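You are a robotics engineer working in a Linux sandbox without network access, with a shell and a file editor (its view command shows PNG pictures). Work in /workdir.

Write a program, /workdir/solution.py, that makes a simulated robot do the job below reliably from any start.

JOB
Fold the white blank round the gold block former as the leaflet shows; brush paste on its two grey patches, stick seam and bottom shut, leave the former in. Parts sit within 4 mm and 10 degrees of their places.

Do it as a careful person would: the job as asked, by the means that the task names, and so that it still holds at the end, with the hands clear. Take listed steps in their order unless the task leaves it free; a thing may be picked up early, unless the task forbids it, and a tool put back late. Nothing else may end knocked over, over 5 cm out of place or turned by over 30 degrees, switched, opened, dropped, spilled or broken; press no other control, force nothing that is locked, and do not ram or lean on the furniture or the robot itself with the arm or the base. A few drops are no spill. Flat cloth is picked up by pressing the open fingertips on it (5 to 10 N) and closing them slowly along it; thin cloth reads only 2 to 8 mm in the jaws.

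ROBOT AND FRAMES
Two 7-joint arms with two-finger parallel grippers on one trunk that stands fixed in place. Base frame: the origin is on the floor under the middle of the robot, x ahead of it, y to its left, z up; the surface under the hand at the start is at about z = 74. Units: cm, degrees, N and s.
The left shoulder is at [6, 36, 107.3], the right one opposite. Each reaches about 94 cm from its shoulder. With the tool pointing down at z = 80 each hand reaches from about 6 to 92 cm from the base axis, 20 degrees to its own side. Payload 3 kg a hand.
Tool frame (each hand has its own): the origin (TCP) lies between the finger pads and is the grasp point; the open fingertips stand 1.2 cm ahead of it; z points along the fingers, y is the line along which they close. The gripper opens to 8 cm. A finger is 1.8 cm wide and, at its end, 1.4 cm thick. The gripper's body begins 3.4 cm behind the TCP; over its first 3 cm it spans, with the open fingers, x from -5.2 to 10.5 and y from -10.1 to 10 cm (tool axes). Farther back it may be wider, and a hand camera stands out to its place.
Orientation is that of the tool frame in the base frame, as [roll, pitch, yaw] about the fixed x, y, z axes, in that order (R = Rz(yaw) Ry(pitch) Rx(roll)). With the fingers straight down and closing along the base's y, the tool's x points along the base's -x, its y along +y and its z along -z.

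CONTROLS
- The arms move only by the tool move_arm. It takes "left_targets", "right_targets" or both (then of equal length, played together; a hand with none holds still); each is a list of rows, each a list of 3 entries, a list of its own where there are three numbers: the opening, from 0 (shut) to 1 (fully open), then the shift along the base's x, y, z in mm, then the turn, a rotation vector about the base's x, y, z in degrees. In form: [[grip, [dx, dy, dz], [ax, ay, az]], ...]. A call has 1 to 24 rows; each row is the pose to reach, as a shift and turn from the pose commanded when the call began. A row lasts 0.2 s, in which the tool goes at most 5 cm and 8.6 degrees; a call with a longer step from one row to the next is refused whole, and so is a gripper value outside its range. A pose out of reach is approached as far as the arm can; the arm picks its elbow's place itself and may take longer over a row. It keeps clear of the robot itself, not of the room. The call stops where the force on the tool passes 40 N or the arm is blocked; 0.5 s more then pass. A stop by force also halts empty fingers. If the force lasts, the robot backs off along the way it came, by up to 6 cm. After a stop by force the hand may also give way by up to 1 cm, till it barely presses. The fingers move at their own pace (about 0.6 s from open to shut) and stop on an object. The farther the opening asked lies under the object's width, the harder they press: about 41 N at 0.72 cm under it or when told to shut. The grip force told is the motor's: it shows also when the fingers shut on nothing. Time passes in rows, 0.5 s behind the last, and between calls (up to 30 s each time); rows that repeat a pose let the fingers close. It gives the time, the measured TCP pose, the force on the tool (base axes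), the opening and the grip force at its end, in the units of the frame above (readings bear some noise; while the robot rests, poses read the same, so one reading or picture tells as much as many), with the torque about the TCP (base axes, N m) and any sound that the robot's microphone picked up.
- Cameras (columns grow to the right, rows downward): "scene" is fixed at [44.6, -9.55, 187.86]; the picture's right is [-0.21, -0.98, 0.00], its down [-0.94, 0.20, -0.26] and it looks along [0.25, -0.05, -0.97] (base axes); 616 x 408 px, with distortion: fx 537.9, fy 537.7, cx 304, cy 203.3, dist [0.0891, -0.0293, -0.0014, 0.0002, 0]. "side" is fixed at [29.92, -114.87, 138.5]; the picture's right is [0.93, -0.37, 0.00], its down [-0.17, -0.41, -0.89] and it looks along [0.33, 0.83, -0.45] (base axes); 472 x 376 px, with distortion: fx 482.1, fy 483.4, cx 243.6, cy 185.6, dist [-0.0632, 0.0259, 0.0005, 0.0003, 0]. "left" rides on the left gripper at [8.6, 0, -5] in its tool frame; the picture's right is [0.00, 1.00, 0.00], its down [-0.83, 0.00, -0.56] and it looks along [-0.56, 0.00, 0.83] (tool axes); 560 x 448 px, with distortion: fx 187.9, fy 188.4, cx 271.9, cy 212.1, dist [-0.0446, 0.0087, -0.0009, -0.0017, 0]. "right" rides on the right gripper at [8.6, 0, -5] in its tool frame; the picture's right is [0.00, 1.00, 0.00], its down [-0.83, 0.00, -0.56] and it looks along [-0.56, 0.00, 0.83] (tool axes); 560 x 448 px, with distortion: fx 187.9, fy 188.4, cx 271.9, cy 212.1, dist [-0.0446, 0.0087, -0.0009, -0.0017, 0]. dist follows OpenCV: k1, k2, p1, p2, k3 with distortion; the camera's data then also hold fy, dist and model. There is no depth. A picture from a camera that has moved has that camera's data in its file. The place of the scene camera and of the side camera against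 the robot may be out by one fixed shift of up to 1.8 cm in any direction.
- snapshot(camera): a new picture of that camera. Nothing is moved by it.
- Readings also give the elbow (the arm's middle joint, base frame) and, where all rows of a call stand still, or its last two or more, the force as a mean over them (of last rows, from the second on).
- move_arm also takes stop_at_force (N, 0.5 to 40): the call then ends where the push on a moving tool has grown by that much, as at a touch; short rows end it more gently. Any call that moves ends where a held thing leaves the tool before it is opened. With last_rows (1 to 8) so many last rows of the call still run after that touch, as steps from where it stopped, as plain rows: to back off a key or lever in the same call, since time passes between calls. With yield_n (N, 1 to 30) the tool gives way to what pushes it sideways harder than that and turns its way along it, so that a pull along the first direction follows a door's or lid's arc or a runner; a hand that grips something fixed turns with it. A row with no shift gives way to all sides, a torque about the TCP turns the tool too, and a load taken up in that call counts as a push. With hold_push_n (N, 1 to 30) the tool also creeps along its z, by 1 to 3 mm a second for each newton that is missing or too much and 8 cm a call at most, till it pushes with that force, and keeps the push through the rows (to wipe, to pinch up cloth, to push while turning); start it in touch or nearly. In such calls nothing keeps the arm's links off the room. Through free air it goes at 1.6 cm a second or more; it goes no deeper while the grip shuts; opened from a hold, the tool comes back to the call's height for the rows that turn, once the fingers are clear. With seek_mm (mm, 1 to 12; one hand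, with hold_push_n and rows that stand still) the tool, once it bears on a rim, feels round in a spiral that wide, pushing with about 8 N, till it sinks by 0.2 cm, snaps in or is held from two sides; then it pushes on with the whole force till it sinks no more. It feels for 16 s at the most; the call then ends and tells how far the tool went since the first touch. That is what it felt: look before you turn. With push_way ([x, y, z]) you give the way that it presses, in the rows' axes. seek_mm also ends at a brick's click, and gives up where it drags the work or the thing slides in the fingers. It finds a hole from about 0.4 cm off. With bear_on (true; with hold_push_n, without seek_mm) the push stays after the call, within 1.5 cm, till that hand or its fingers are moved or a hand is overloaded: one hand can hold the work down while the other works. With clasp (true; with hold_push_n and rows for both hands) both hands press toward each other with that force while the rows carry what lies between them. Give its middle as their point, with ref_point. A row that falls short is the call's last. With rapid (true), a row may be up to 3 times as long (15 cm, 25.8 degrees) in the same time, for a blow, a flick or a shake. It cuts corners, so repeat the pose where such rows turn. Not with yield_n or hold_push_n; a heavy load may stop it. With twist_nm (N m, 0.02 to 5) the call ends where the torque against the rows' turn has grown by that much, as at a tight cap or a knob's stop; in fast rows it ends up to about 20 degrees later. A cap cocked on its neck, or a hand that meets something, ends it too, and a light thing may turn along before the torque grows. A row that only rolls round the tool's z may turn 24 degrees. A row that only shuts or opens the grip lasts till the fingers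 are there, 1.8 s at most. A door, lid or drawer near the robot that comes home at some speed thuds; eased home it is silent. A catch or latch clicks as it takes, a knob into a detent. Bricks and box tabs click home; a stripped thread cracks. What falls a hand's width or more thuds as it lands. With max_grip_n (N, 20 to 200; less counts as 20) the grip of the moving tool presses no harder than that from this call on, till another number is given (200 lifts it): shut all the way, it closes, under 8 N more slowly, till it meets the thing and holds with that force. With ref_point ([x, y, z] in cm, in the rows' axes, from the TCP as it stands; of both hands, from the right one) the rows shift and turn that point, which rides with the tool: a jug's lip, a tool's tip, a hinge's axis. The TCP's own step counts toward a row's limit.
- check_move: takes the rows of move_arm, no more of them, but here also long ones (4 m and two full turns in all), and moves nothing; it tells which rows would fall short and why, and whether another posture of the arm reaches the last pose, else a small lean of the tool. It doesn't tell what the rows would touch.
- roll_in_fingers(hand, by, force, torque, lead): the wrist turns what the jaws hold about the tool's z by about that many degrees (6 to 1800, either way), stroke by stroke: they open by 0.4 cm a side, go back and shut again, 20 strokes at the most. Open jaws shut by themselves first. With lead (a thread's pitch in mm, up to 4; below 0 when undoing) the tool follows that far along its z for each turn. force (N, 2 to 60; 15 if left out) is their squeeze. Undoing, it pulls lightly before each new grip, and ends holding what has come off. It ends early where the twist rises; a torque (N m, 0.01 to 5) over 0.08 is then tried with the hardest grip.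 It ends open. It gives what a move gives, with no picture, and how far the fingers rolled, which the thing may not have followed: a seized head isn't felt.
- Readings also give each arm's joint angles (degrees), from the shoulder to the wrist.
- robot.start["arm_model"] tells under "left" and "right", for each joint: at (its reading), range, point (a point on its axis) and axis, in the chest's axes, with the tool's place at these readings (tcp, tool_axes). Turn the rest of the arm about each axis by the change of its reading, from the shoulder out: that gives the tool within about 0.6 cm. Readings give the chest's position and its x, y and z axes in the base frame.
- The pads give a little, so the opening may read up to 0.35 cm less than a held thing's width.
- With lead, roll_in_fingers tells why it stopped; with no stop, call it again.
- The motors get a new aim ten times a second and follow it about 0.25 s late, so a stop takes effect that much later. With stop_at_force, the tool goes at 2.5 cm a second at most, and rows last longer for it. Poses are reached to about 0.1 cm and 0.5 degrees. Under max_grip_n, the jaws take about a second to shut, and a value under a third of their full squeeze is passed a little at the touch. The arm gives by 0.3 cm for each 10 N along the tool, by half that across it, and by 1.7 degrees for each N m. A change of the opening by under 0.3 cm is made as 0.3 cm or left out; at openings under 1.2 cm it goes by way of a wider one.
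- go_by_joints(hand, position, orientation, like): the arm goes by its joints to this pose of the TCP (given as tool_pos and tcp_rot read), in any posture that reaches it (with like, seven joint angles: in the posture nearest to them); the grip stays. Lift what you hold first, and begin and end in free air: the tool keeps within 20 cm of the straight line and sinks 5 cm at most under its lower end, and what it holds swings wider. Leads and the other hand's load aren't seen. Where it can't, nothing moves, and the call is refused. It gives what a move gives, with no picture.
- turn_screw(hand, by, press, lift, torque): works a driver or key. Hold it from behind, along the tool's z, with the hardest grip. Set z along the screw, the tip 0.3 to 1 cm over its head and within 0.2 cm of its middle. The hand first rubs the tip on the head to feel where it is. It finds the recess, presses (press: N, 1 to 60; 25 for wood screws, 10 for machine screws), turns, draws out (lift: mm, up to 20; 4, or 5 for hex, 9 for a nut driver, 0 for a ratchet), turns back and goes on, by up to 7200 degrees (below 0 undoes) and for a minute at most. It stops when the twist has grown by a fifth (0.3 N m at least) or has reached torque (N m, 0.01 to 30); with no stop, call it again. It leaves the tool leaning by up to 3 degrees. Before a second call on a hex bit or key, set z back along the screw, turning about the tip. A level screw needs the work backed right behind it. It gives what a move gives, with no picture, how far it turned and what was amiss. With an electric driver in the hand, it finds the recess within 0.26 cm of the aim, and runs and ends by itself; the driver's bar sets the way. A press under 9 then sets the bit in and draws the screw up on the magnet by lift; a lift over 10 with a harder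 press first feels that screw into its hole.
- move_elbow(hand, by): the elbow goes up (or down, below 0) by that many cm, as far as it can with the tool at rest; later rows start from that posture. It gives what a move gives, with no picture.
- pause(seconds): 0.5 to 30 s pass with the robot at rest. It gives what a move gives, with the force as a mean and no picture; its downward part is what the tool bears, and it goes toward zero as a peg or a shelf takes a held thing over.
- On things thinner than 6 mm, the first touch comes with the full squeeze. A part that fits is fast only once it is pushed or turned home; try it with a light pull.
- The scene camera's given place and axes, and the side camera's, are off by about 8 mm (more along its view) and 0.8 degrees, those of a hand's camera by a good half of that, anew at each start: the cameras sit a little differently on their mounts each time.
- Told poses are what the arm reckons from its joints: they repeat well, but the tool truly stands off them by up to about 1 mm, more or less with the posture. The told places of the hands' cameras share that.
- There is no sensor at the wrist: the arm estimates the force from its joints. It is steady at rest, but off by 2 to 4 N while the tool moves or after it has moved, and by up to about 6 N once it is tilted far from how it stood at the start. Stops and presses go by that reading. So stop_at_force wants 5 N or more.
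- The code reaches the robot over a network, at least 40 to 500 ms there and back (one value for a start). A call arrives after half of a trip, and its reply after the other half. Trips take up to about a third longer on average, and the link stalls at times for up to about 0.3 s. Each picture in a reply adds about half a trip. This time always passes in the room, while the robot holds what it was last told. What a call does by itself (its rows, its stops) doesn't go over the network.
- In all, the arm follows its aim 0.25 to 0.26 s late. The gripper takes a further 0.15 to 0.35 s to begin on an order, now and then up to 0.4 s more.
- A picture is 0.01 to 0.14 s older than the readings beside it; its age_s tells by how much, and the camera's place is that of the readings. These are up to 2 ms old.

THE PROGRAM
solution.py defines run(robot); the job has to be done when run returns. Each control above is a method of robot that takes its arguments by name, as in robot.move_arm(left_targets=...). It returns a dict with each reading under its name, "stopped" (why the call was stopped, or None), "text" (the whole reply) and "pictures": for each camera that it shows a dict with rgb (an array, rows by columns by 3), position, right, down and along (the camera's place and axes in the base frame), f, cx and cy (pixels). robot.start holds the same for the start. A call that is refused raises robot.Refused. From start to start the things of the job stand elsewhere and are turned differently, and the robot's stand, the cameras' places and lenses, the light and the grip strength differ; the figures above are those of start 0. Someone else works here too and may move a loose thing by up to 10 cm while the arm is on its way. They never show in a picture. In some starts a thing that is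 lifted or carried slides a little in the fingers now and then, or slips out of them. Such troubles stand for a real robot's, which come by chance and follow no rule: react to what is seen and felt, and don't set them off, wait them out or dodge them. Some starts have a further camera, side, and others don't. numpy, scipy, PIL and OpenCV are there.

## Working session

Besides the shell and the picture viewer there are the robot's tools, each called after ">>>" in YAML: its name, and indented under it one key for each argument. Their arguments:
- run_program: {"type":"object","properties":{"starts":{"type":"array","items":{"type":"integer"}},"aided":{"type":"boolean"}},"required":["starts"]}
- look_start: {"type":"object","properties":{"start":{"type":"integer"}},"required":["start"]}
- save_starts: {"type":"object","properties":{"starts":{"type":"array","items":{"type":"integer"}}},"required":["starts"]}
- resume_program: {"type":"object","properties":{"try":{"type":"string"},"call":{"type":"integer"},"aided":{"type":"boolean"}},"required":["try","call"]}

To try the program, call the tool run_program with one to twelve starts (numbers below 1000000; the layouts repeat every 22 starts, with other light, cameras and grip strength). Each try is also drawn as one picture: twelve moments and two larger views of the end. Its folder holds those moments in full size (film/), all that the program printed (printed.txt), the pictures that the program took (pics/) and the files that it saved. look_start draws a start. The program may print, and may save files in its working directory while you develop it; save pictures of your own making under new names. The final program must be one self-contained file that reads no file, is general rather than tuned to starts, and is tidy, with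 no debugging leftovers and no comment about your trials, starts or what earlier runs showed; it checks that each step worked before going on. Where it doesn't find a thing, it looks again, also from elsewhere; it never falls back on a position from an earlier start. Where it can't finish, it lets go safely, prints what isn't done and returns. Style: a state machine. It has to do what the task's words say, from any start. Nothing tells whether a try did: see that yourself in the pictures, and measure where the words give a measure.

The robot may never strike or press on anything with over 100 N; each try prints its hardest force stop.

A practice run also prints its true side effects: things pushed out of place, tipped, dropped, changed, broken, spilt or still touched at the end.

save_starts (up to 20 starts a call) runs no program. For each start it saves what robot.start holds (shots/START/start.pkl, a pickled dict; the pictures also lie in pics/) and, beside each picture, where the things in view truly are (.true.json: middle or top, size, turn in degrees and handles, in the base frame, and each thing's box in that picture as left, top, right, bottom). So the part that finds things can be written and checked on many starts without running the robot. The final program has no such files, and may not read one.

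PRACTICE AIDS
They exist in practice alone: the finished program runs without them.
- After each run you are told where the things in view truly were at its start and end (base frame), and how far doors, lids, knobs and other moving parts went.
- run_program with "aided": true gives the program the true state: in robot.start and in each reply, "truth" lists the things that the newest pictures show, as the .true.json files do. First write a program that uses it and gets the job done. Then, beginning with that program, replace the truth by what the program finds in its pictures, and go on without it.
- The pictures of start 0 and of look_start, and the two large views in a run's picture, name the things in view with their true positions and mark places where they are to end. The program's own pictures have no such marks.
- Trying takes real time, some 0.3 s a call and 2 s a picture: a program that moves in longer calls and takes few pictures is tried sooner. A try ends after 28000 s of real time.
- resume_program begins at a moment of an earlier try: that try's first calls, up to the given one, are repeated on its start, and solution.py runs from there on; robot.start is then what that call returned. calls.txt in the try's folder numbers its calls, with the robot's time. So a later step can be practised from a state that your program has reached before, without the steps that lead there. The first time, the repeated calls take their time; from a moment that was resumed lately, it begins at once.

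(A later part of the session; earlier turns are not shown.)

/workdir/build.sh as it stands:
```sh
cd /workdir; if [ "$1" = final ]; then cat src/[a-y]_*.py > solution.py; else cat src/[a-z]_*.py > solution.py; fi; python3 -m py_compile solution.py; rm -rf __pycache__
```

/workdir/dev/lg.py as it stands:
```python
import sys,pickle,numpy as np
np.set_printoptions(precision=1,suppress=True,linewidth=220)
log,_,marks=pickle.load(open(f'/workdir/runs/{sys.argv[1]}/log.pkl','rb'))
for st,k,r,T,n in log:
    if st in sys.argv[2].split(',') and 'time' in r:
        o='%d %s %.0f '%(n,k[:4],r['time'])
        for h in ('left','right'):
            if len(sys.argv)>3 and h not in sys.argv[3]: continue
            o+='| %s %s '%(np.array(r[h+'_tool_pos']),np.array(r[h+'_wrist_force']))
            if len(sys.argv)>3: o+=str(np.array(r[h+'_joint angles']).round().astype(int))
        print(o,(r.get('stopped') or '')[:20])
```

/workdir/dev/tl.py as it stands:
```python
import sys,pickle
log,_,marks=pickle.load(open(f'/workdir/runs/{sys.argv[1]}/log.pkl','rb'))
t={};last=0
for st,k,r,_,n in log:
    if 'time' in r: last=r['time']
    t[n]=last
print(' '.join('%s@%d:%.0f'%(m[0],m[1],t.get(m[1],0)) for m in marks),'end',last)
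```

```bash
cd /workdir; cat src/g_paste.py src/h_fold.py src/y_main.py src/z_debug.py; cat dev/res.py
```

```text
    # ------------------------------------------------------------ paste

    def over_pot(self, height, back=0.0):
        """The pose of the brush hand at a height over the pot, or some way back from it."""
        az, tilt = self.dipping
        return np.r_[self.pot.frame.xy + back * np.array([cosd(az), sind(az)]), TABLE + height, az, tilt, 0]

    def take_brush(self):
        arms, hand = self.arms, 'right'
        for self.dipping in BRUSH_HOLDS:
            if spare_reach(hand, self.over_pot(BRUSH_GRIP)) > 2:
                break
        arms.rise(hand, 22)
        arms.move(hand, self.over_pot(22, 14), opening=4)
        self.locate(self.pot, self.look(hand))
        arms.move(hand, self.over_pot(18), step=2.5)
        self.locate(self.pot, self.look(hand))
        arms.settle(hand, self.over_pot(15), self.over_pot(BRUSH_GRIP), step=2)
        arms.grip(hand, 0)
        self.check_hold(hand, HANDLE, 'brush')
        self.look(hand)
        return self.stroke

    def stroke(self):
        arms, hand, frame = self.arms, 'right', self.blank.frame
        arms.move(hand, self.over_pot(18), step=1.5)
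        self.look(hand)
        arms.move(hand, self.over_pot(18, 12), step=3)
        start, end, step = STROKES[self.bare[0]]

        def brush(point, lift=0.0):
            return frame.pose(np.add(point, (0, 0, BRUSH_LENGTH + lift)), 100, self.dipping[1])
        arms.move(hand, brush(start, 7.5))
        self.look(hand)
        arms.settle(hand, brush(start, 1), step=2)
        arms.move(hand, brush(start), step=0.35)
        arms.move(hand, brush(end), step=step)
        arms.rise(hand, 18)
        self.look(hand)
        self.bare.pop(0)
        return self.dip

    def dip(self):
        arms, hand = self.arms, 'right'
        arms.move(hand, self.over_pot(18, 12))
        arms.move(hand, self.over_pot(18), step=2)
        self.look(hand)
        arms.move(hand, self.over_pot(BRUSH_GRIP + 0.05), step=1.5)
        if self.bare:
            return self.stroke
        arms.grip(hand, 4)
        arms.rise(hand, 20)
        self.look(hand)
        arms.move(hand, self.over_pot(22, 12))
        return self.fold_wall

    # ------------------------------------------------------------ the tube

    def finger(self, hand, *where, **how):
        return finger(self.blank.frame, hand, *where, **how)

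    def press(self, hand, pose, opening, depth):
        """Lower the hand onto the bag, whose top it should meet at a pose, and bear on it."""
        arms, up = self.arms, np.eye(6)[2]
        arms.move(hand, pose + 3.5 * up, opening=opening)
        arms.move(hand, pose + 1.3 * up, step=1.5)
        if not arms.touch(hand, (0, 0, -2)) or arms.pose[hand][2] > pose[2] + 0.55:
            raise Setback('the fingers did not meet the top of the bag')
        arms.shift(hand, (0, 0, -depth))

    def ease_off(self, hand):
        self.arms.shift(hand, (0, 0, 2), step=0.5)

    def view_bag(self, hand, y=7):
        """Look at the bag from this hand's side and find it and the former anew."""
        self.arms.move(hand, self.finger(hand, (SIDE[hand] * 9, y, 14)), opening=8)
        view = self.look(hand)
        self.locate(self.former, view)
        self.locate(self.blank, view)
        return view

    def expect(self, angle, *creases):
        for name in creases:
            self.blank.angles[CREASES.index(name)] = self.blank.state[3 + CREASES.index(name)] = angle

    def check_fold(self, view, least, *creases):
        """Make sure that creases stand at an angle or more, and note where they stand."""
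        angle = crease_angle(self.blank, view, creases)
        print('   check', creases, angle)
        if angle < least:
            raise Setback(f'the {creases[0]} crease stands at {angle} degrees only')

    def fold_wall(self):
        """Raise the left side and crease the seam flap over the former, which the other hand backs."""
        arms = self.arms
        view = self.view_bag(WALL_HAND)
        print('   paste', [paste_cover(self.blank, view, p) for p in PATCHES])

        def wall(x, z, at=UPPER):
            return self.finger(WALL_HAND, (x, 9, z), at=at)

        def stop(x, z):
            return self.finger(FRONT_HAND, (x, 5.5, z))
        arms.move(WALL_HAND, wall(-16, 10))
        arms.move(FRONT_HAND, stop(14, 14), stop(7, 6), opening=0)
        arms.settle(FRONT_HAND, stop(5.05, 3.5), step=1)
        arms.settle(WALL_HAND, wall(-15, 1.6), step=2)
        arms.move(WALL_HAND, *[wall(*p) for p in arc((-5, 0), 167.5, 86, 7.36, 7.36)], step=1)
        arms.move(WALL_HAND, wall(-3.6, 7.2), wall(-3.9, 5.9, LOWER), wall(-3.5, 5.5, LOWER), wall(-3.5, 5.25, LOWER),
                  step=0.4)
        arms.wait(10)
        arms.move(WALL_HAND, wall(-4.5, 7, LOWER), wall(-8, 7.5, LOWER), wall(-12, 6), step=1)
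        self.check_fold(self.look(WALL_HAND), 40, 'left', 'seam')
        return self.fold_front

    def fold_front(self):
        """Hold the left side up, and bring the right side and the front over onto the seam flap."""
        arms = self.arms

        def front(x, z, at=UPPER):
            return self.finger(FRONT_HAND, (x, 5.5, z), at=at)
        way = arc((-5, 0), 140, 88, 4.9, 4.5)
        way = [self.finger(WALL_HAND, (x, 10.5, z), tilt) for (x, z), tilt in zip(way, np.linspace(45, 65, len(way)))]
        arms.move(WALL_HAND, self.finger(WALL_HAND, (-11, 9, 3.2)), *way, step=1)
        arms.move(FRONT_HAND, front(9, 8), front(23, 8))
        arms.settle(FRONT_HAND, front(22.5, 1.5), step=2)
        way = (arc((5, 0), 5.8, 30, 14.85, 14.5, 3) + arc((5, 0), 30, 55, 14.5, 13.2, 4)
               + arc((5, 0), 55, 110, 13.2, 12.9, 4))
        arms.move(FRONT_HAND, *[front(*p) for p in way], step=1.2)
        way = arc((5, 5.7), 135, 160, 6.3, 7.4, 4) + arc((5, 5.7), 160, 182, 7.4, 8.3, 2.5)
        arms.move(FRONT_HAND, *[front(*p, LOWER) for p in way], step=1)
        arms.wait(8)
        arms.move(WALL_HAND, self.finger(WALL_HAND, (-14, 9, 7), 60), step=1)
        return self.press_seam

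    def press_seam(self):
        arms = self.arms
        for y in (9.5, 13.5):
            self.ease_off(FRONT_HAND)
            self.press(FRONT_HAND, self.finger(FRONT_HAND, (-3.4, y, HEIGHT), at=LOWER), 0, 0.25)
            arms.wait(4)
        self.ease_off(FRONT_HAND)
        arms.move(FRONT_HAND, self.finger(FRONT_HAND, (12, 8, 13)))
        self.expect(90, *CREASES[:4])
        self.check_fold(self.view_bag(WALL_HAND), 85, *CREASES[:4])
        return self.fold_tucks

    # ------------------------------------------------------------ the bottom

    def fold_tucks(self):
        """Press each tuck a little past square, so that it stays far enough in for the inner flap to slide over it.

        The other hand holds the bag down with one finger and, with the second, limits how far the former gives way.
        """
        arms, frame = self.arms, self.blank.frame
        angles = np.linspace(20, 110 + 6 * self.visits['fold_tucks'], 13)
        self.former_end = frame.offset(self.former.frame)[1] + FORMER_HALF
        for hand in (WALL_HAND, FRONT_HAND):
            other = OTHER[hand]
            self.former_end = max(self.former_end + 0.55, HOME + FORMER_HALF + 0.85)
            arms.move(hand, self.finger(hand, (SIDE[hand] * 14, 6, 12)), tucking(frame, hand, 10, -1.8, 8), opening=8)
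            pin = SIDE[other] * 3.4, self.former_end - 7.9, HEIGHT
            self.press(other, self.finger(other, pin, 45, 0, LOWER, -4, -9), 8, 0.5)
            arms.settle(hand, tucking(frame, hand, 6, -1.8), step=1.5)
            arms.move(hand, *[tucking(frame, hand, 5 - 1.7 * sind(a), 0.26 - 1.7 * cosd(a)) for a in angles], step=0.5)
            arms.wait(6)
            arms.move(hand, tucking(frame, hand, 3.8, -1.5), tucking(frame, hand, 7, -2.5), step=1)
            arms.move(hand, tucking(frame, hand, 12, -2, 10, 45), step=2)
            if hand == WALL_HAND:
                self.ease_off(other)
                arms.move(other, self.finger(other, (12, 12, 12)))
                arms.move(hand, self.finger(hand, (-12, 10, 12)))
        arms.move(FRONT_HAND, frame.pose((13, -2, 10), 0))
        arms.move(FRONT_HAND, frame.pose((11, -2, 4), 0), step=2)
        self.check_fold(self.look(FRONT_HAND), 46, 'right_tuck', 'left_tuck')
        arms.rise(FRONT_HAND, 12)
        return self.fold_inner

    def fold_inner(self):
        """Fold the inner flap down and keep it there with one finger, the other one holding the bag down."""
        arms, hand = self.arms, FRONT_HAND

        def inner(x, y, z, top):
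            return self.finger(hand, (x, y, z), 55, 0, LOWER, -4, np.degrees(np.arcsin((top - z) / 8)))

        def flap(angle, top=6.2):
            r = np.interp(angle, (66, 88), (2.2, 1.8))
            return inner(2.5 + 0.75 * (2.2 - r), 0.08 - r * cosd(angle), HEIGHT - r * sind(angle), top)
        arms.move(hand, inner(9, -2, 9, 10), inner(2.5, -2, 6.5, 7.5), opening=8)
        arms.settle(hand, flap(5, 6.8), step=1)
        if arms.move(hand, *[flap(a) for a in np.linspace(10, 70, 13)], step=0.3, stop_at_force=7):
            raise Setback('the inner flap catches on the tucks')
        arms.move(hand, flap(76), flap(82), flap(88), flap(88, HEIGHT - 0.2), step=0.3)
        self.ease_off(WALL_HAND)
        arms.move(WALL_HAND, self.finger(WALL_HAND, (-13, 8, 11)), self.scooping(-6, 8, -8), opening=8)
        self.expect(85, 'right_tuck', 'left_tuck')
        self.check_fold(self.look(WALL_HAND), 0, 'inner')
        return self.fold_outer

    def scooping(self, y, z, x=-1):
        """The pose that brings one finger of the open hand to the outside of the outer flap."""
        return self.finger(WALL_HAND, (x, y, z), 35, 55, edge=-4)

    def fold_outer(self):
        """Raise the outer flap until it holds the inner one."""
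        arms, hand = self.arms, WALL_HAND
        arms.move(hand, self.scooping(-6, 8, -8), self.scooping(-5.5, 4), step=2, opening=8)
        arms.settle(hand, self.scooping(-5.2, 1.22), step=0.6)
        way = [(-3.7, 1.22)] + arc((0, 0), 157, 130, 3.55, 3.2) + arc((0, 0), 130, 113, 3.2, 3.1, 3)
        if arms.move(hand, *[self.scooping(*p) for p in way], step=0.5, stop_at_force=8):
            raise Setback('the outer flap is blocked')
        return self.press_bottom

    def press_bottom(self):
        """Shut the outer flap against the former, which the other hand pushes home from the open end."""
        arms, hand, other, frame = self.arms, WALL_HAND, FRONT_HAND, self.blank.frame

        def behind(y, z=3.5):
            return frame.pose((0, y + 0.9, z), 90)
        arms.shift(other, rz(frame.yaw) @ (0.5, 0, 1), step=0.5)
        arms.shift(other, rz(frame.yaw) @ (5, 0, 5), step=1.5)
        arms.move(other, frame.pose((6, 23, 14), 90), behind(self.former_end + 2, 9), opening=4)
        arms.settle(other, behind(self.former_end + 2), step=2)
        arms.move(other, behind(HOME + FORMER_HALF + 0.3), step=0.4)
        arms.move(hand, *[self.scooping(*p) for p in arc((0, 0), 113, 91, 3.1, 3.1, 3)], step=0.5)
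        if not arms.touch(other, rz(frame.yaw) @ (0, -1.8, 0)):
            raise Setback('the former does not bear on the bottom')
        print('   push', frame.local(arms.pose[other][:3])[1].round(2))
        arms.shift(other, rz(frame.yaw) @ (0, -0.1, 0))
        arms.wait(10 * self.visits['press_bottom'])
        arms.move(other, behind(self.former_end + 1), step=1)
        arms.rise(other, 14)
        arms.move(hand, self.scooping(-1, 3.1), step=0.5)
        arms.move(hand, self.scooping(-5, 6), step=2)
        return self.inspect

    def inspect(self):
        arms = self.arms
        arms.park(FRONT_HAND)
        self.expect(90, *CREASES)
        self.former.put(self.blank.frame.moved(0, HOME))
        self.check_fold(self.view_bag(WALL_HAND, 1), 82, 'outer')
        print('   home', self.blank.frame.moved(0, HOME).offset(self.former.frame))
        arms.park(WALL_HAND)
        return None


def run(robot):
    Job(robot).run()


np.set_printoptions(precision=2,suppress=True,linewidth=200)
import pickle,zlib,base64,traceback
RESUME=None
class Spy:
    def __init__(s,r): s._r=r; s.T={t['name']:t for t in r.start.get('truth',[])}; s.log=[]; s.state=''; s.fresh=set(); s.n=0; s.marks=[]
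    def __getattr__(s,k):
        f=getattr(s._r,k)
        if k in('start','Refused'): return f
        def g(**a):
            s.n+=1; r=f(**a)
            if k=='snapshot':
                for t in r.get('truth',[]): s.T[t['name']]=t; s.fresh.add(t['name'])
                b=s.T.get('paste pot brush')
                if s.state in('stroke','dip') and b and 'paste pot brush' in [t['name'] for t in r.get('truth',[])] and s.last['right_width']<2.5:
                    d=np.array(b['centre'])-s.last['right_tool_pos']+[0,0,3.2]
                    if norm(d)>0.3 or b['tilt']>1: print('   BRUSH',s.n,d,b['tilt'])
            elif 'time' in r: s.last=r
            if 'time' in r or k=='snapshot': s.log.append((s.state,k,{x:r[x] for x in r if x.startswith(('left_','right_','time','stopped'))},[t for t in r.get('truth',[])] if k=='snapshot' else None,s.n))
            if k=='move_arm':
                extra=[l for l in r['text'].split('\n') if not l.startswith(('time','left_','right_','chest','left joints','right joints','stops so far'))]
                if extra and not (r['stopped'] and 'stop_at_force' in a and 'left the tool' not in r['stopped']): print('   TEXT',s.n,str(extra)[:140])
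            return r
        return g
def angles(T): return ' '.join('%s=%.0f'%(''.join(w[0] for w in k[16:].split()),t['now']) for k,t in sorted(T.items()) if 'now' in t and 'blank' in k)
def trueW(T,fresh):
    if 'white bag blank' in fresh: b=T['white bag blank']; return Frame(*b['centre'][:2],b['yaw']).moved(0,-8.13)
    if 'white bag blank front' in fresh and 'gold block former' in fresh and T['white bag blank front']['now']>80: return Frame(*T['white bag blank front']['centre'][:2],T['gold block former']['yaw']).moved(0,-8.23)
_enter=Job.enter
def pack(j): return dict(things=[(t.state.copy(),t.angles.copy()) for t in (j.blank,j.former,j.pot)],eyes={h:dict(e.__dict__) for h,e in j.eyes.items()},pose={h:p.copy() for h,p in j.arms.pose.items()},opening=dict(j.arms.opening),
    rest=pickle.loads(pickle.dumps({k:v for k,v in j.__dict__.items() if isinstance(v,(list,tuple,np.ndarray,float,int,str,dict)) and k not in('eyes','visits')})),
    layout=j.layout and (j.layout.table.astype(np.float16),j.layout.room.astype(np.float16),tuple(j.layout.site.xy)))
def enter(j,state):
    s=j.robot; s.state=state.__name__; s.fresh=set(); s.marks.append((s.state,s.n,pack(j))); n=_enter(j,state); T=s.T
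    if state.__name__!='choose' and s.fresh:
        o='%s t=%.0f'%(state.__name__,j.arms.reply['time']); W=trueW(T,s.fresh)
        if state.__name__ in QUIET: return n
        if W: o+=' err%s'%(W.offset(j.blank.frame))
        if 'gold block former' in s.fresh:
            f=T['gold block former']; F=Frame(*f['centre'][:2],f['yaw'])
            if W: o+=' FinW%s'%W.offset(F)
        if state.__name__ not in('survey','seat','relay','slide_blank','slide_former'): o+=' '+angles({k:T[k] for k in s.fresh if any(x in k for x in SHOW.get(state.__name__,'a'))})
        print(o)
    return n
QUIET=('survey','take_brush','stroke','seat','dip','relay','slide_blank','slide_former')
SHOW={'fold_wall':('outer','side','seam','front'),'press_seam':('side','seam','front'),'fold_tucks':('tuck',),'fold_inner':('inner','tuck'),'inspect':()}
Job.enter=enter
def run(robot):
    s=Spy(robot); j=Job(s)
    try:
        if RESUME:
            name,s.n,d=pickle.loads(zlib.decompress(base64.b64decode(RESUME)))
            for t,(a,b) in zip((j.blank,j.former,j.pot),d['things']): t.state,t.angles=a,b
            for h,e in d['eyes'].items(): j.eyes[h].__dict__.update(e)
            j.__dict__.update(d['rest']); j.arms.pose=d['pose']; j.arms.opening=d['opening']
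            L=j.layout=Layout.__new__(Layout); L.blank,L.former,L.pot=j.blank,j.former,j.pot
            L.table,L.room=d['layout'][0].astype(float),d['layout'][1].astype(float); L.site=Frame(*d['layout'][2],FOLD_YAW)
            j.run(getattr(j,name))
        else: j.run()
    finally: pickle.dump((s.log,robot.start.get('arm_model'),s.marks),open('log.pkl','wb'))
# usage: res.py run state [nth]  -> builds solution.py resuming there
import sys,pickle,zlib,base64,os
log,_,marks=pickle.load(open(f'/workdir/runs/{sys.argv[1]}/log.pkl','rb'))
m=[x for x in marks if x[0]==sys.argv[2]][int(sys.argv[3]) if len(sys.argv)>3 else 0]
os.system('sh /workdir/build.sh')
s=open('/workdir/solution.py').read().replace('RESUME=None','RESUME=%r'%base64.b64encode(zlib.compress(pickle.dumps(m))))
open('/workdir/solution.py','w').write(s); print('call',m[1])
```

```bash
cd /workdir; sh build.sh; ls runs | tail -8; cat runs/040_start1/printed.txt | head -30; ls runs/040_start1/pics
```

```text
037_start23
037_start26
038_start1
039_start1
040_start1
040_start22
040_start26
041_start22
   TEXT 58 ['heard: thud', 'stopped in row 12 (right hand): the held thing left the tool; the commanded pose is now the measured one']
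dip: the move ended early: stopped in row 12 (right hand): the held thing left the tool; the commanded pose is now the measured one
000_left.json
000_left.png
000_right.json
000_right.png
000_scene.json
000_scene.png
000_side.json
000_side.png
002_left.json
002_left.png
003_right.json
003_right.png
005_left.json
005_left.png
006_right.json
006_right.png
010_left.json
010_left.png
013_left.json
013_left.png
017_left.json
017_left.png
021_right.json
021_right.png
023_right.json
023_right.png
027_right.json
027_right.png
030_right.json
030_right.png
050_right.json
050_right.png
052_right.json
052_right.png
055_right.json
055_right.png
058_right.json
058_right.png
061_right.json
061_right.png
064_right.json
064_right.png
071_right.json
071_right.png
```

>>> run_program:
  starts: [22,14,15]
  aided: true

```text
start 22: the program ran to its end; ended at 416 s after 201 calls; force stops 0; side effects: none; picture: runs/042_start22/film.png
truly, at the start (base frame, cm): white bag blank middle [67.2, -24.6, 74.0], turned -131.0 degrees; gold block former middle [81.4, 3.1, 76.6], turned -22.0 degrees; white bag blank inner bottom flap middle [49.8, -29.9, 76.0], turned to 21.5 degrees (shut 90.0, open 0.0); white bag blank right tuck middle [55.2, -24.4, 74.8], turned to 24.0 degrees (shut 90.0, open 0.0); white bag blank front middle [57.1, -36.4, 75.4], turned to 8.1 degrees (shut 90.0, open 0.0); white bag blank outer bottom flap middle [59.7, -18.2, 74.9], turned to 25.5 degrees (shut 90.0, open 0.0); white bag blank right side middle [62.2, -30.6, 74.2], turned to 3.6 degrees (shut 90.0, open 0.0); top board middle [65.8, 54.2, 75.1], turned -90.0 degrees; white bag blank left tuck middle [65.2, -12.9, 75.2], turned to 24.0 degrees (shut 90.0, open 0.0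); white bag blank left side middle [72.3, -18.9, 74.6], turned to 11.0 degrees (shut 90.0, open 0.0); white bag blank seam flap middle [75.1, -16.2, 75.9], turned to 22.0 degrees (shut 90.0, open 0.0); press bed middle [79.5, 54.2, 83.1], turned -90.0 degrees; press board middle [65.8, 29.2, 74.8], turned -90.0 degrees
truly, at the end (base frame, cm): white bag blank middle [46.1, -10.8, 74.0], turned 89.0 degrees; gold block former middle [44.0, -10.8, 76.7], turned 89.0 degrees; white bag blank left tuck middle [54.9, -14.9, 76.8], turned to 47.2 degrees (shut 90.0, open 0.0); white bag blank inner bottom flap middle [55.6, -11.1, 78.8], turned to 29.0 degrees (shut 90.0, open 0.0); white bag blank outer bottom flap middle [55.9, -11.0, 74.9], turned to 28.0 degrees (shut 90.0, open 0.0); white bag blank right tuck middle [55.0, -7.2, 76.8], turned to 50.3 degrees (shut 90.0, open 0.0); white bag blank seam flap middle [45.5, -14.4, 79.5], turned to 89.9 degrees (shut 90.0, open 0.0); white bag blank left side middle [45.8, -15.8, 76.8], turned to 90.1 degrees (shut 90.0, open 0.0); white bag blank front middle [46.0, -10.9, 79.7], turned to 89.3 degrees (shut 90.0, open 0.0); white bag blank right side middle [46.1, -5.9, 76.9], turned to 91.0 degrees (shut 90.0, open 0.0); paste pot brush middle [79.8, -51.9, 80.8], turned -100.0 degrees; paste pot middle [79.9, -51.9, 77.1], turned -101.0 degrees; leaflet middle [103.7, -14.3, 87.3], turned -92.0 degrees; blue banded bundle middle [79.5, 21.2, 75.1], turned -90.0 degrees
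truly, parts that move: white bag blank inner bottom flap turns from 90 (shut) to 0 (open) degrees: 21.5 at the start, 21.5 to 69.4 on the way, 29 at the end; white bag blank right tuck turns from 90 (shut) to 0 (open) degrees: 24 at the start, 24 to 100.1 on the way, 50.3 at the end; white bag blank front turns from 90 (shut) to 0 (open) degrees: 8.1 at the start, 8 to 89.3 on the way, 89.3 at the end; white bag blank outer bottom flap turns from 90 (shut) to 0 (open) degrees: 25.5 at the start, 19.9 to 49 on the way, 28 at the end; white bag blank right side turns from 90 (shut) to 0 (open) degrees: 3.6 at the start, 2.2 to 91.3 on the way, 91 at the end; white bag blank left tuck turns from 90 (shut) to 0 (open) degrees: 24 at the start, 24 to 100.7 on the way, 47.2 at the end; white bag blank left side turns from 90 (shut) to 0 (open) degrees: 11 at the start, 11 to 90.4 on the way, 90.1 at the end; white bag blank seam flap turns from 90 (shut) to 0 (open) degrees: 22 at the start, 22 to 91.5 on the way, 89.9 at the end
   paste [np.float64(1.0), np.float64(0.88)]
   check ('left', 'seam') 54
fold_wall t=226 err[-0.05  0.08  0.73] FinW[-0.   10.33  0.  ] f=8 ls=51 obf=23 rs=2 sf=53
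   check ('right', 'front', 'left', 'seam') 90
press_seam t=288 err[ 0.11 -0.03  0.36] FinW[-0.1  10.33  0.  ] f=89 ls=90 rs=91 sf=90
   check ('right_tuck', 'left_tuck') 70
fold_tucks t=354 err[ 0.11 -0.53  0.36] FinW[-0.1  10.93  0.  ] lt=58 rt=58
   check ('inner',) 78
fold_inner t=372 err[ 0.11 -0.53  0.36] FinW[-0.1  10.93  0.  ] ibf=69 lt=78 rt=78
   push 22.5
   TEXT 201 ['left hand out of reach, approached as far as the arm can: row 2 (row 2: the arm would meet the other arm; short by 1.9 cm and 0.0 degrees)
inspect: the move ended early: it fell short

start 14: the program ran to its end; ended at 359 s after 179 calls; force stops 0; side effects: bag blank outer is still touched; picture: runs/042_start14/film.png
truly, at the start (base frame, cm): white bag blank middle [61.2, -22.4, 74.0], turned 170.0 degrees; gold block former middle [62.0, 4.2, 76.6], turned -9.0 degrees; blue banded bundle middle [74.5, 21.2, 75.1], turned -90.0 degrees; white bag blank front middle [46.0, -19.8, 75.4], turned to 8.1 degrees (shut 90.0, open 0.0); press board middle [60.8, 29.2, 74.8], turned -90.0 degrees; red banded bundle middle [74.5, 29.2, 75.1], turned -90.0 degrees; white bag blank right side middle [53.5, -21.2, 74.2], turned to 3.6 degrees (shut 90.0, open 0.0); wing nut middle [84.6, 18.9, 76.0], turned 0.0 degrees; white bag blank inner bottom flap middle [47.8, -10.2, 76.0], turned to 21.5 degrees (shut 90.0, open 0.0); wing nut middle [84.6, 25.9, 76.0], turned 0.0 degrees; green banded bundle middle [74.5, 37.2, 75.1], turned -90.0 degrees; white bag blank right tuck middle [55.3, -12.0, 74.8], turned to 24.0 degrees (shut 90.0, open 0.0); parts rail middle [84.6, 28.7, 75.2], turned -90.0 degrees; washer middle [84.6, 32.7, 75.9], turned -90.0 degrees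; white bag blank left side middle [68.8, -23.9, 74.6], turned to 11.0 degrees (shut 90.0, open 0.0); paste pot brush middle [66.7, -55.7, 80.8], turned -125.0 degrees
truly, at the end (base frame, cm): white bag blank middle [44.3, -10.8, 74.0], turned 88.0 degrees; gold block former middle [41.6, -10.7, 76.7], turned 88.0 degrees; white bag blank left tuck middle [52.3, -14.6, 76.8], turned to 78.5 degrees (shut 90.0, open 0.0); white bag blank inner bottom flap middle [52.9, -11.2, 78.1], turned to 70.8 degrees (shut 90.0, open 0.0); white bag blank outer bottom flap middle [53.5, -11.1, 75.6], turned to 56.3 degrees (shut 90.0, open 0.0); white bag blank right tuck middle [52.6, -7.6, 76.8], turned to 78.5 degrees (shut 90.0, open 0.0); white bag blank left side middle [44.0, -15.8, 76.8], turned to 90.1 degrees (shut 90.0, open 0.0); white bag blank seam flap middle [43.7, -14.4, 79.6], turned to 87.2 degrees (shut 90.0, open 0.0); white bag blank front middle [44.3, -10.8, 79.7], turned to 88.7 degrees (shut 90.0, open 0.0); white bag blank right side middle [44.4, -5.8, 76.9], turned to 90.6 degrees (shut 90.0, open 0.0); leaflet middle [90.1, -32.0, 87.3], turned -74.0 degrees; paste pot middle [66.7, -55.7, 77.1], turned -125.0 degrees; paste pot brush middle [66.7, -55.7, 80.8], turned -126.0 degrees; press board middle [60.8, 29.2, 74.8], turned -90.0 degrees; blue banded bundle middle [74.5, 21.2, 75.1], turned -90.0 degrees
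truly, parts that move: white bag blank front turns from 90 (shut) to 0 (open) degrees: 8.1 at the start, 8 to 88.8 on the way, 88.7 at the end; white bag blank right side turns from 90 (shut) to 0 (open) degrees: 3.6 at the start, 2.2 to 91.4 on the way, 90.6 at the end; white bag blank inner bottom flap turns from 90 (shut) to 0 (open) degrees: 21.5 at the start, 21.5 to 74.8 on the way, 70.8 at the end; white bag blank right tuck turns from 90 (shut) to 0 (open) degrees: 24 at the start, 24 to 99.5 on the way, 78.5 at the end; white bag blank left side turns from 90 (shut) to 0 (open) degrees: 11 at the start, 11 to 90.2 on the way, 90.1 at the end; white bag blank outer bottom flap turns from 90 (shut) to 0 (open) degrees: 25.5 at the start, 18.4 to 61 on the way, 56.3 at the end; white bag blank left tuck turns from 90 (shut) to 0 (open) degrees: 24 at the start, 24 to 99.4 on the way, 78.5 at the end; white bag blank seam flap turns from 90 (shut) to 0 (open) degrees: 22 at the start, 22 to 92 on the way, 87.2 at the end
   paste [np.float64(1.0), np.float64(0.84)]
   check ('left', 'seam') 54
fold_wall t=197 err[-0.19  0.09  0.49] FinW[-0.08 10.43  0.  ] f=8 ls=51 obf=23 rs=3 sf=54
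   check ('right', 'front', 'left', 'seam') 90
press_seam t=259 err[-0.1  -0.04  0.05] FinW[ 0.02 10.53  0.  ] f=88 ls=90 rs=91 sf=88
   check ('right_tuck', 'left_tuck') 90
fold_tucks t=324 err[-0.09 -0.34  0.05] FinW[ 0.   10.93  0.  ] lt=57 rt=57
   check ('inner',) 54
fold_inner t=343 err[-0.09 -0.44  0.05] FinW[ 0.01 10.83  0.  ] ibf=74 lt=81 rt=80
   TEXT 179 ['left hand out of reach, approached as far as the arm can: row 13 (row 13: the arm would meet the other arm; short by 1.3 cm and 8.0 degree
press_bottom: the move ended early: it fell short

start 15: the program ran to its end; ended at 539 s after 243 calls; force stops 0; side effects: none; picture: runs/042_start15/film.png
truly, at the start (base frame, cm): white bag blank middle [70.3, -13.5, 74.0], turned -159.0 degrees; gold block former middle [76.3, 16.2, 76.6], turned 94.0 degrees; white bag blank front middle [55.9, -19.1, 75.4], turned to 8.1 degrees (shut 90.0, open 0.0); paste pot brush middle [73.3, -32.8, 80.8], turned -97.0 degrees; white bag blank inner bottom flap middle [52.5, -10.0, 76.0], turned to 21.5 degrees (shut 90.0, open 0.0); white bag blank right side middle [63.1, -16.4, 74.2], turned to 3.6 degrees (shut 90.0, open 0.0); paste pot middle [73.3, -32.8, 77.1], turned -97.0 degrees; white bag blank right tuck middle [59.8, -7.6, 74.8], turned to 24.0 degrees (shut 90.0, open 0.0); press board middle [65.8, 44.2, 74.8], turned -90.0 degrees; blue banded bundle middle [79.5, 36.2, 75.1], turned -90.0 degrees; white bag blank outer bottom flap middle [66.8, -4.3, 74.9], turned to 25.5 degrees (shut 90.0, open 0.0)
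truly, at the end (base frame, cm): white bag blank middle [48.3, 0.9, 74.0], turned 89.0 degrees; gold block former middle [46.1, 0.9, 76.7], turned 89.0 degrees
truly, parts that move: white bag blank front turns from 90 (shut) to 0 (open) degrees: 8.1 at the start, 7.8 to 90 on the way, 90 at the end; white bag blank inner bottom flap turns from 90 (shut) to 0 (open) degrees: 21.5 at the start, 21.5 to 89.6 on the way, 89.6 at the end; white bag blank right side turns from 90 (shut) to 0 (open) degrees: 3.6 at the start, 2.1 to 91.3 on the way, 90.2 at the end; white bag blank right tuck turns from 90 (shut) to 0 (open) degrees: 24 at the start, 24 to 100.5 on the way, 89.1 at the end; white bag blank outer bottom flap turns from 90 (shut) to 0 (open) degrees: 25.5 at the start, 18.9 to 90.4 on the way, 90.4 at the end; white bag blank left tuck turns from 90 (shut) to 0 (open) degrees: 24 at the start, 24 to 101.1 on the way, 89.1 at the end; white bag blank left side turns from 90 (shut) to 0 (open) degrees: 11 at the start, 11 to 91 on the way, 90 at the end; white bag blank seam flap turns from 90 (shut) to 0 (open) degrees: 22 at the start, 22 to 91 on the way, 89.7 at the end
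   TEXT 29 ['stopped in row 5 (left hand): the held thing left the tool; the commanded pose is now the measured one']
relay: the move ended early: stopped in row 5 (left hand): the held thing left the tool; the commanded pose is now the measured one
   paste [np.float64(1.0), np.float64(0.84)]
   check ('left', 'seam') 54
fold_wall t=316 err[-0.12  0.12  1.06] FinW[-0.04 10.53 -1.  ] f=8 ls=51 obf=23 rs=2 sf=53
   check ('right', 'front', 'left', 'seam') 90
press_seam t=383 err[ 0.03 -0.04 -0.14] FinW[-0.04 10.53  0.  ] f=90 ls=90 rs=90 sf=90
   check ('right_tuck', 'left_tuck') 90
fold_tucks t=459 err[ 0.04 -0.34 -0.14] FinW[-0.05 10.93  0.  ] lt=58 rt=58
   check ('inner',) 82
fold_inner t=479 err[ 0.04 -0.34 -0.14] FinW[-0.05 10.93  0.  ] ibf=74 lt=81 rt=81
   push 21.06
   check ('outer',) 90
   home [-0.03  0.08 -0.07]
inspect t=538 err[ 0.04 -0.03 -0.35] FinW[-0.04 10.33  0.  ]
```

View /workdir/runs/042_start22/film.png

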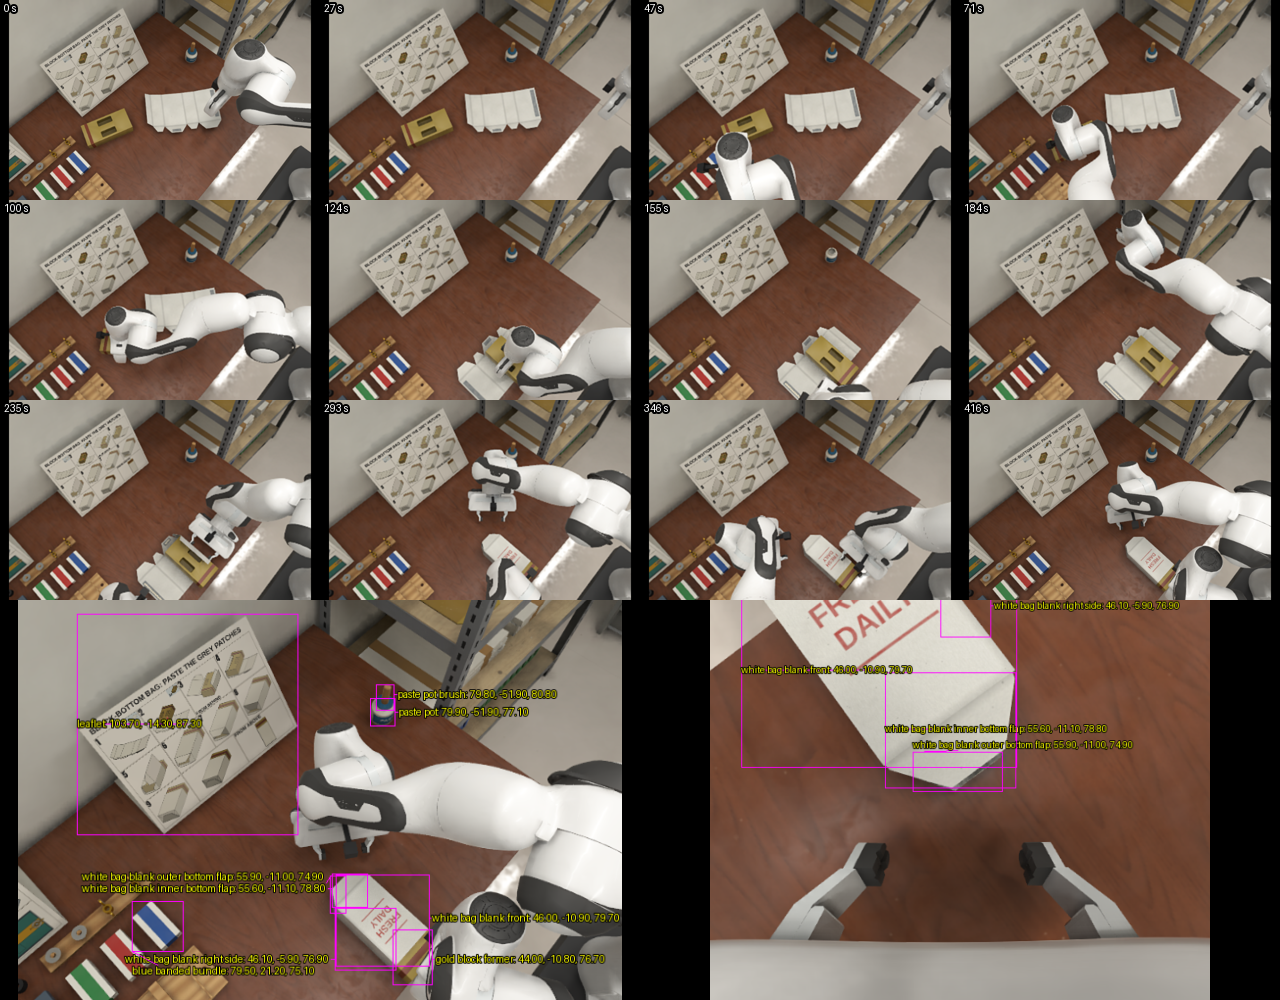

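```bash
cd /workdir; python3 dev/tl.py 042_start22; python3 dev/lg.py 042_start22 fold_outer,press_bottom,inspect left; python3 dev/lg.py 042_start22 fold_outer,press_bottom,inspect right; echo; python3 dev/lg.py 042_start14 fold_inner,fold_outer,press_bottom left; python3 dev/lg.py 042_start14 fold_inner,fold_outer,press_bottom right
```

```text
survey@0:0 choose@22:38 slide_former@22:38 choose@33:62 relay@33:62 choose@46:84 seat@46:84 choose@65:127 take_brush@65:127 stroke@73:139 dip@83:156 stroke@87:164 dip@98:180 fold_wall@106:193 fold_front@118:226 press_seam@127:259 fold_tucks@143:288 fold_inner@172:354 fold_outer@181:372 press_bottom@185:381 inspect@200:415 end 415.6
182 move 374 | [52.4 -7.4 80.3] [3.9 0.5 6.5] [ 13  41  24 112  84  36  51] 
183 move 376 | [52.4 -7.4 80.3] [3.8 0.9 6.9] [ 13  41  24 112  84  36  51] 
184 move 377 | [52.4 -7.4 80.3] [3.6 0.6 5.9] [ 13  41  24 112  84  36  51] 
185 move 381 | [52.3 -7.4 80.3] [2.7 0.7 6.4] [ 13  41  24 112  84  36  51] 
186 move 382 | [52.3 -6.9 81. ] [1.2 1.3 1. ] [ 13  40  24 114  84  36  51] 
187 move 384 | [52.3 -1.8 86.1] [ 2.6  1.1 -1. ] [  8  29  23 122  81  41  54] 
188 move 388 | [36.2 -4.2 87.7] [0.7 0.2 0.3] [ 34  14  17 132   5  41  65] 
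189 move 389 | [ 31.4 -10.8  83. ] [0.9 1.6 0.3] [ 44  22  16 130 -13  29  71] 
190 move 391 | [ 31.4 -10.8  77.5] [-0.2  0.6  1.7] [ 47  30  13 129 -16  23  74] 
191 move 392 | [ 31.4 -10.7  77.5] [0.5 0.  2. ] [ 47  30  12 129 -17  22  74] 
192 move 394 | [ 33.8 -10.8  77.5] [-14.7   1.8   2.2] [ 45  31  12 127 -17  23  71] 
193 move 396 | [ 33.3 -10.8  77.4] [-27.3   2.    3.2] [ 46  31  12 127 -17  23  72] 
194 move 398 | [ 33.5 -10.8  77.5] [-3.4  0.6  1.1] [ 46  31  12 127 -17  23  72] stopped in row 5 (le
195 move 399 | [ 33.4 -10.7  77.5] [-4.9 -0.3  0. ] [ 46  31  12 127 -17  23  71] 
196 paus 410 | [ 33.4 -10.7  77.5] [-4.8 -0.5 -0.2] [ 46  31  12 127 -17  23  71] 
197 move 411 | [ 32.4 -10.6  77.5] [ 0.8 -0.7 -0.7] [ 46  30  13 128 -15  23  72] 
198 move 412 | [ 32.4 -10.6  88. ] [ 0.6 -0.4 -3. ] [ 42  16  19 130  -8  35  67] 
199 move 413 | [ 32.4 -10.6  88. ] [ 0.3  0.  -2.7] [ 42  16  19 130  -8  35  67] 
200 move 415 | [ 32.4 -10.6  88. ] [ 0.3  0.1 -2.6] [ 42  16  19 130  -8  35  67] 
201 move 416 | [ 32.4 -10.6  91.4] [-0.1  0.8  0.8] [ 41  12  20 130  -5  40  65] 
182 move 374 | [ 60.4 -15.7  78.5] [-4.4 -1.5  0.6] [ 36  48 -27  96  46  76  21] 
183 move 376 | [ 60.1 -15.7  75.7] [-2.5  0.3  0. ] [ 35  51 -25  95  47  74  20] 
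184 move 377 | [ 60.  -15.6  75.7] [-2.6 -2.2 -0.9] [ 35  50 -26  96  47  72  20] 
185 move 381 | [ 56.  -15.7  77.3] [ 0.1 -1.9 -0.2] [ 40  43 -27 107  48  70  18] 
186 move 382 | [ 56.  -15.7  77.3] [-0.9 -2.3  0.4] [ 40  43 -27 107  48  70  18] 
187 move 384 | [ 56.  -15.7  77.3] [-0.7 -2.6  0.8] [ 40  43 -27 107  48  70  18] 
188 move 388 | [ 56.  -15.7  77.3] [-2.  -1.2  0.5] [ 40  43 -27 107  48  70  18] 
189 move 389 | [ 56.  -15.7  77.3] [-1.2  0.1  0.5] [ 40  43 -27 107  48  70  18] 
190 move 391 | [ 56.  -15.7  77.3] [-1.8 -0.3  0.2] [ 40  43 -27 107  48  70  18] 
191 move 392 | [ 56.  -15.7  77.3] [-1.6 -0.4  0. ] [ 40  43 -27 107  48  70  18] 
192 move 394 | [ 56.6 -15.8  77.5] [10.6  1.5 -3.1] [ 39  43 -27 106  48  69  19] 
193 move 396 | [ 56.  -16.   77.9] [28.2 -2.6 -4.5] [ 40  42 -27 109  48  68  19] 
194 move 398 | [ 56.3 -16.1  78. ] [ 1.8 -1.8  0.2] [ 40  42 -27 109  49  68  20] stopped in row 5 (le
195 move 399 | [ 56.3 -16.1  78. ] [ 3.1 -1.4  0.1] [ 40  42 -27 108  48  68  19] 
196 paus 410 | [ 56.3 -16.1  78. ] [ 3.  -1.4  0.1] [ 40  42 -27 109  49  68  19] 
197 move 411 | [ 56.1 -16.1  78. ] [-2.1 -1.6  0.5] [ 40  42 -27 109  48  68  19] 
198 move 412 | [ 56.2 -16.1  78. ] [-2.3 -1.3  0.2] [ 40  42 -27 109  48  68  19] 
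199 move 413 | [ 57.1 -16.   78. ] [-3.3 -0.4 -1.1] [ 39  43 -27 106  48  69  20] 
200 move 415 | [ 61.1 -16.1  80.8] [-2.5 -0.3 -0.6] [ 36  44 -28  98  46  74  23] 
201 move 416 | [ 61.1 -16.   80.9] [-3.1 -0.8  0.1] [ 36  44 -28  98  46  74  23] 

164 move 328 | [53.4 -1.1 85.4] [-2.  -0.4 -0.2] [38 40 -6 91 20 77 35] 
165 move 331 | [51.5 -8.1 82.5] [-0.4  2.4 -3.1] [ 32  35   5 114  92  44  47] 
166 move 332 | [51.7 -8.1 81.6] [-0.6  1.9 -2.7] [ 32  36   4 113  91  45  50] 
167 move 333 | [51.7 -8.2 81.5] [-0.5  2.6 -2.7] [ 32  37   4 113  91  45  50] 
168 move 336 | [50.6 -8.1 80.3] [ 1.3  0.5 -1.3] [ 30  39   5 112  87  50  58] 
169 move 338 | [49.7 -7.9 80.3] [1.6 2.3 2.5] [ 31  37   6 115  92  46  49] 
170 move 340 | [49.7 -7.9 80.3] [1.8 1.9 4. ] [ 31  37   6 115  93  46  48] 
171 move 343 | [49.6 -7.9 80.3] [1.5 1.4 3.7] [ 31  37   6 115  92  46  49] 
173 move 345 | [49.6 -7.9 80.3] [1.8 1.2 2.9] [ 31  37   6 115  92  46  49] 
174 move 346 | [49.6 -7.9 80.3] [1.4 1.5 3.5] [ 31  37   6 115  92  46  49] 
175 move 348 | [49.6 -7.9 80.3] [1.4 1.7 3.3] [ 31  37   6 115  92  46  49] 
176 move 352 | [49.6 -7.9 80.3] [1.  1.7 4. ] [ 31  37   6 115  92  46  49] 
177 move 353 | [49.6 -7.4 81. ] [ 0.7  1.6 -3.4] [ 31  35   6 116  92  46  49] 
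178 move 354 | [49.7 -2.4 86. ] [-0.1  2.7 -5.2] [ 28  25   4 124  87  49  52] 
179 move 359 | [37.1 -3.7 87.4] [-2.1  0.9 -1.8] [ 20  17  28 130  13  45  71] 
164 move 328 | [ 35.2 -14.3  80.5] [-0.6  1.9 16.7] [-76 -28 110 163 124  62  13] 
165 move 331 | [ 35.2 -14.2  80.5] [-0.3  2.2 17.3] [-76 -28 110 163 124  62  13] 
166 move 332 | [ 35.1 -14.2  80.5] [-0.5  2.2 18.9] [-76 -28 111 163 124  62  13] 
167 move 333 | [ 35.2 -14.2  80.5] [-0.3  2.4 16.9] [-76 -28 110 163 124  62  13] 
168 move 336 | [ 35.2 -14.2  80.5] [ 1.   2.3 19.4] [-76 -28 110 163 124  62  13] 
169 move 338 | [ 35.2 -14.2  80.5] [-0.9  2.2 16.8] [-76 -28 110 163 124  62  13] 
170 move 340 | [ 35.1 -14.2  82. ] [-0.9  1.8  1.3] [-71 -23 104 164 120  58  16] 
171 move 343 | [ 57.5 -23.4  82.4] [-0.5  2.5  0.1] [-124  -54  121  106   61   90    7] 
173 move 345 | [ 57.2 -16.4  78.4] [0.2 0.9 0.2] [-121  -58  126  103   67   87   12] 
174 move 346 | [ 56.9 -16.4  75.7] [-0.1  2.   0.5] [-122  -60  128  102   69   86   10] 
175 move 348 | [ 57.1 -16.4  75.7] [-0.9  0.4  0.5] [-122  -60  128  102   69   86   10] 
176 move 352 | [ 53.1 -16.3  77.3] [1.  1.1 1.4] [-116  -54  126  112   68   83    9] 
177 move 353 | [ 53.1 -16.3  77.3] [0.6 1.5 0.1] [-116  -54  126  112   68   83    9] 
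178 move 354 | [ 53.1 -16.3  77.3] [0.  1.5 0.4] [-116  -54  126  112   68   83    9] 
179 move 359 | [ 53.1 -16.3  77.3] [-0.3  1.  -0.2] [-116  -54  126  112   68   83    9] 
```

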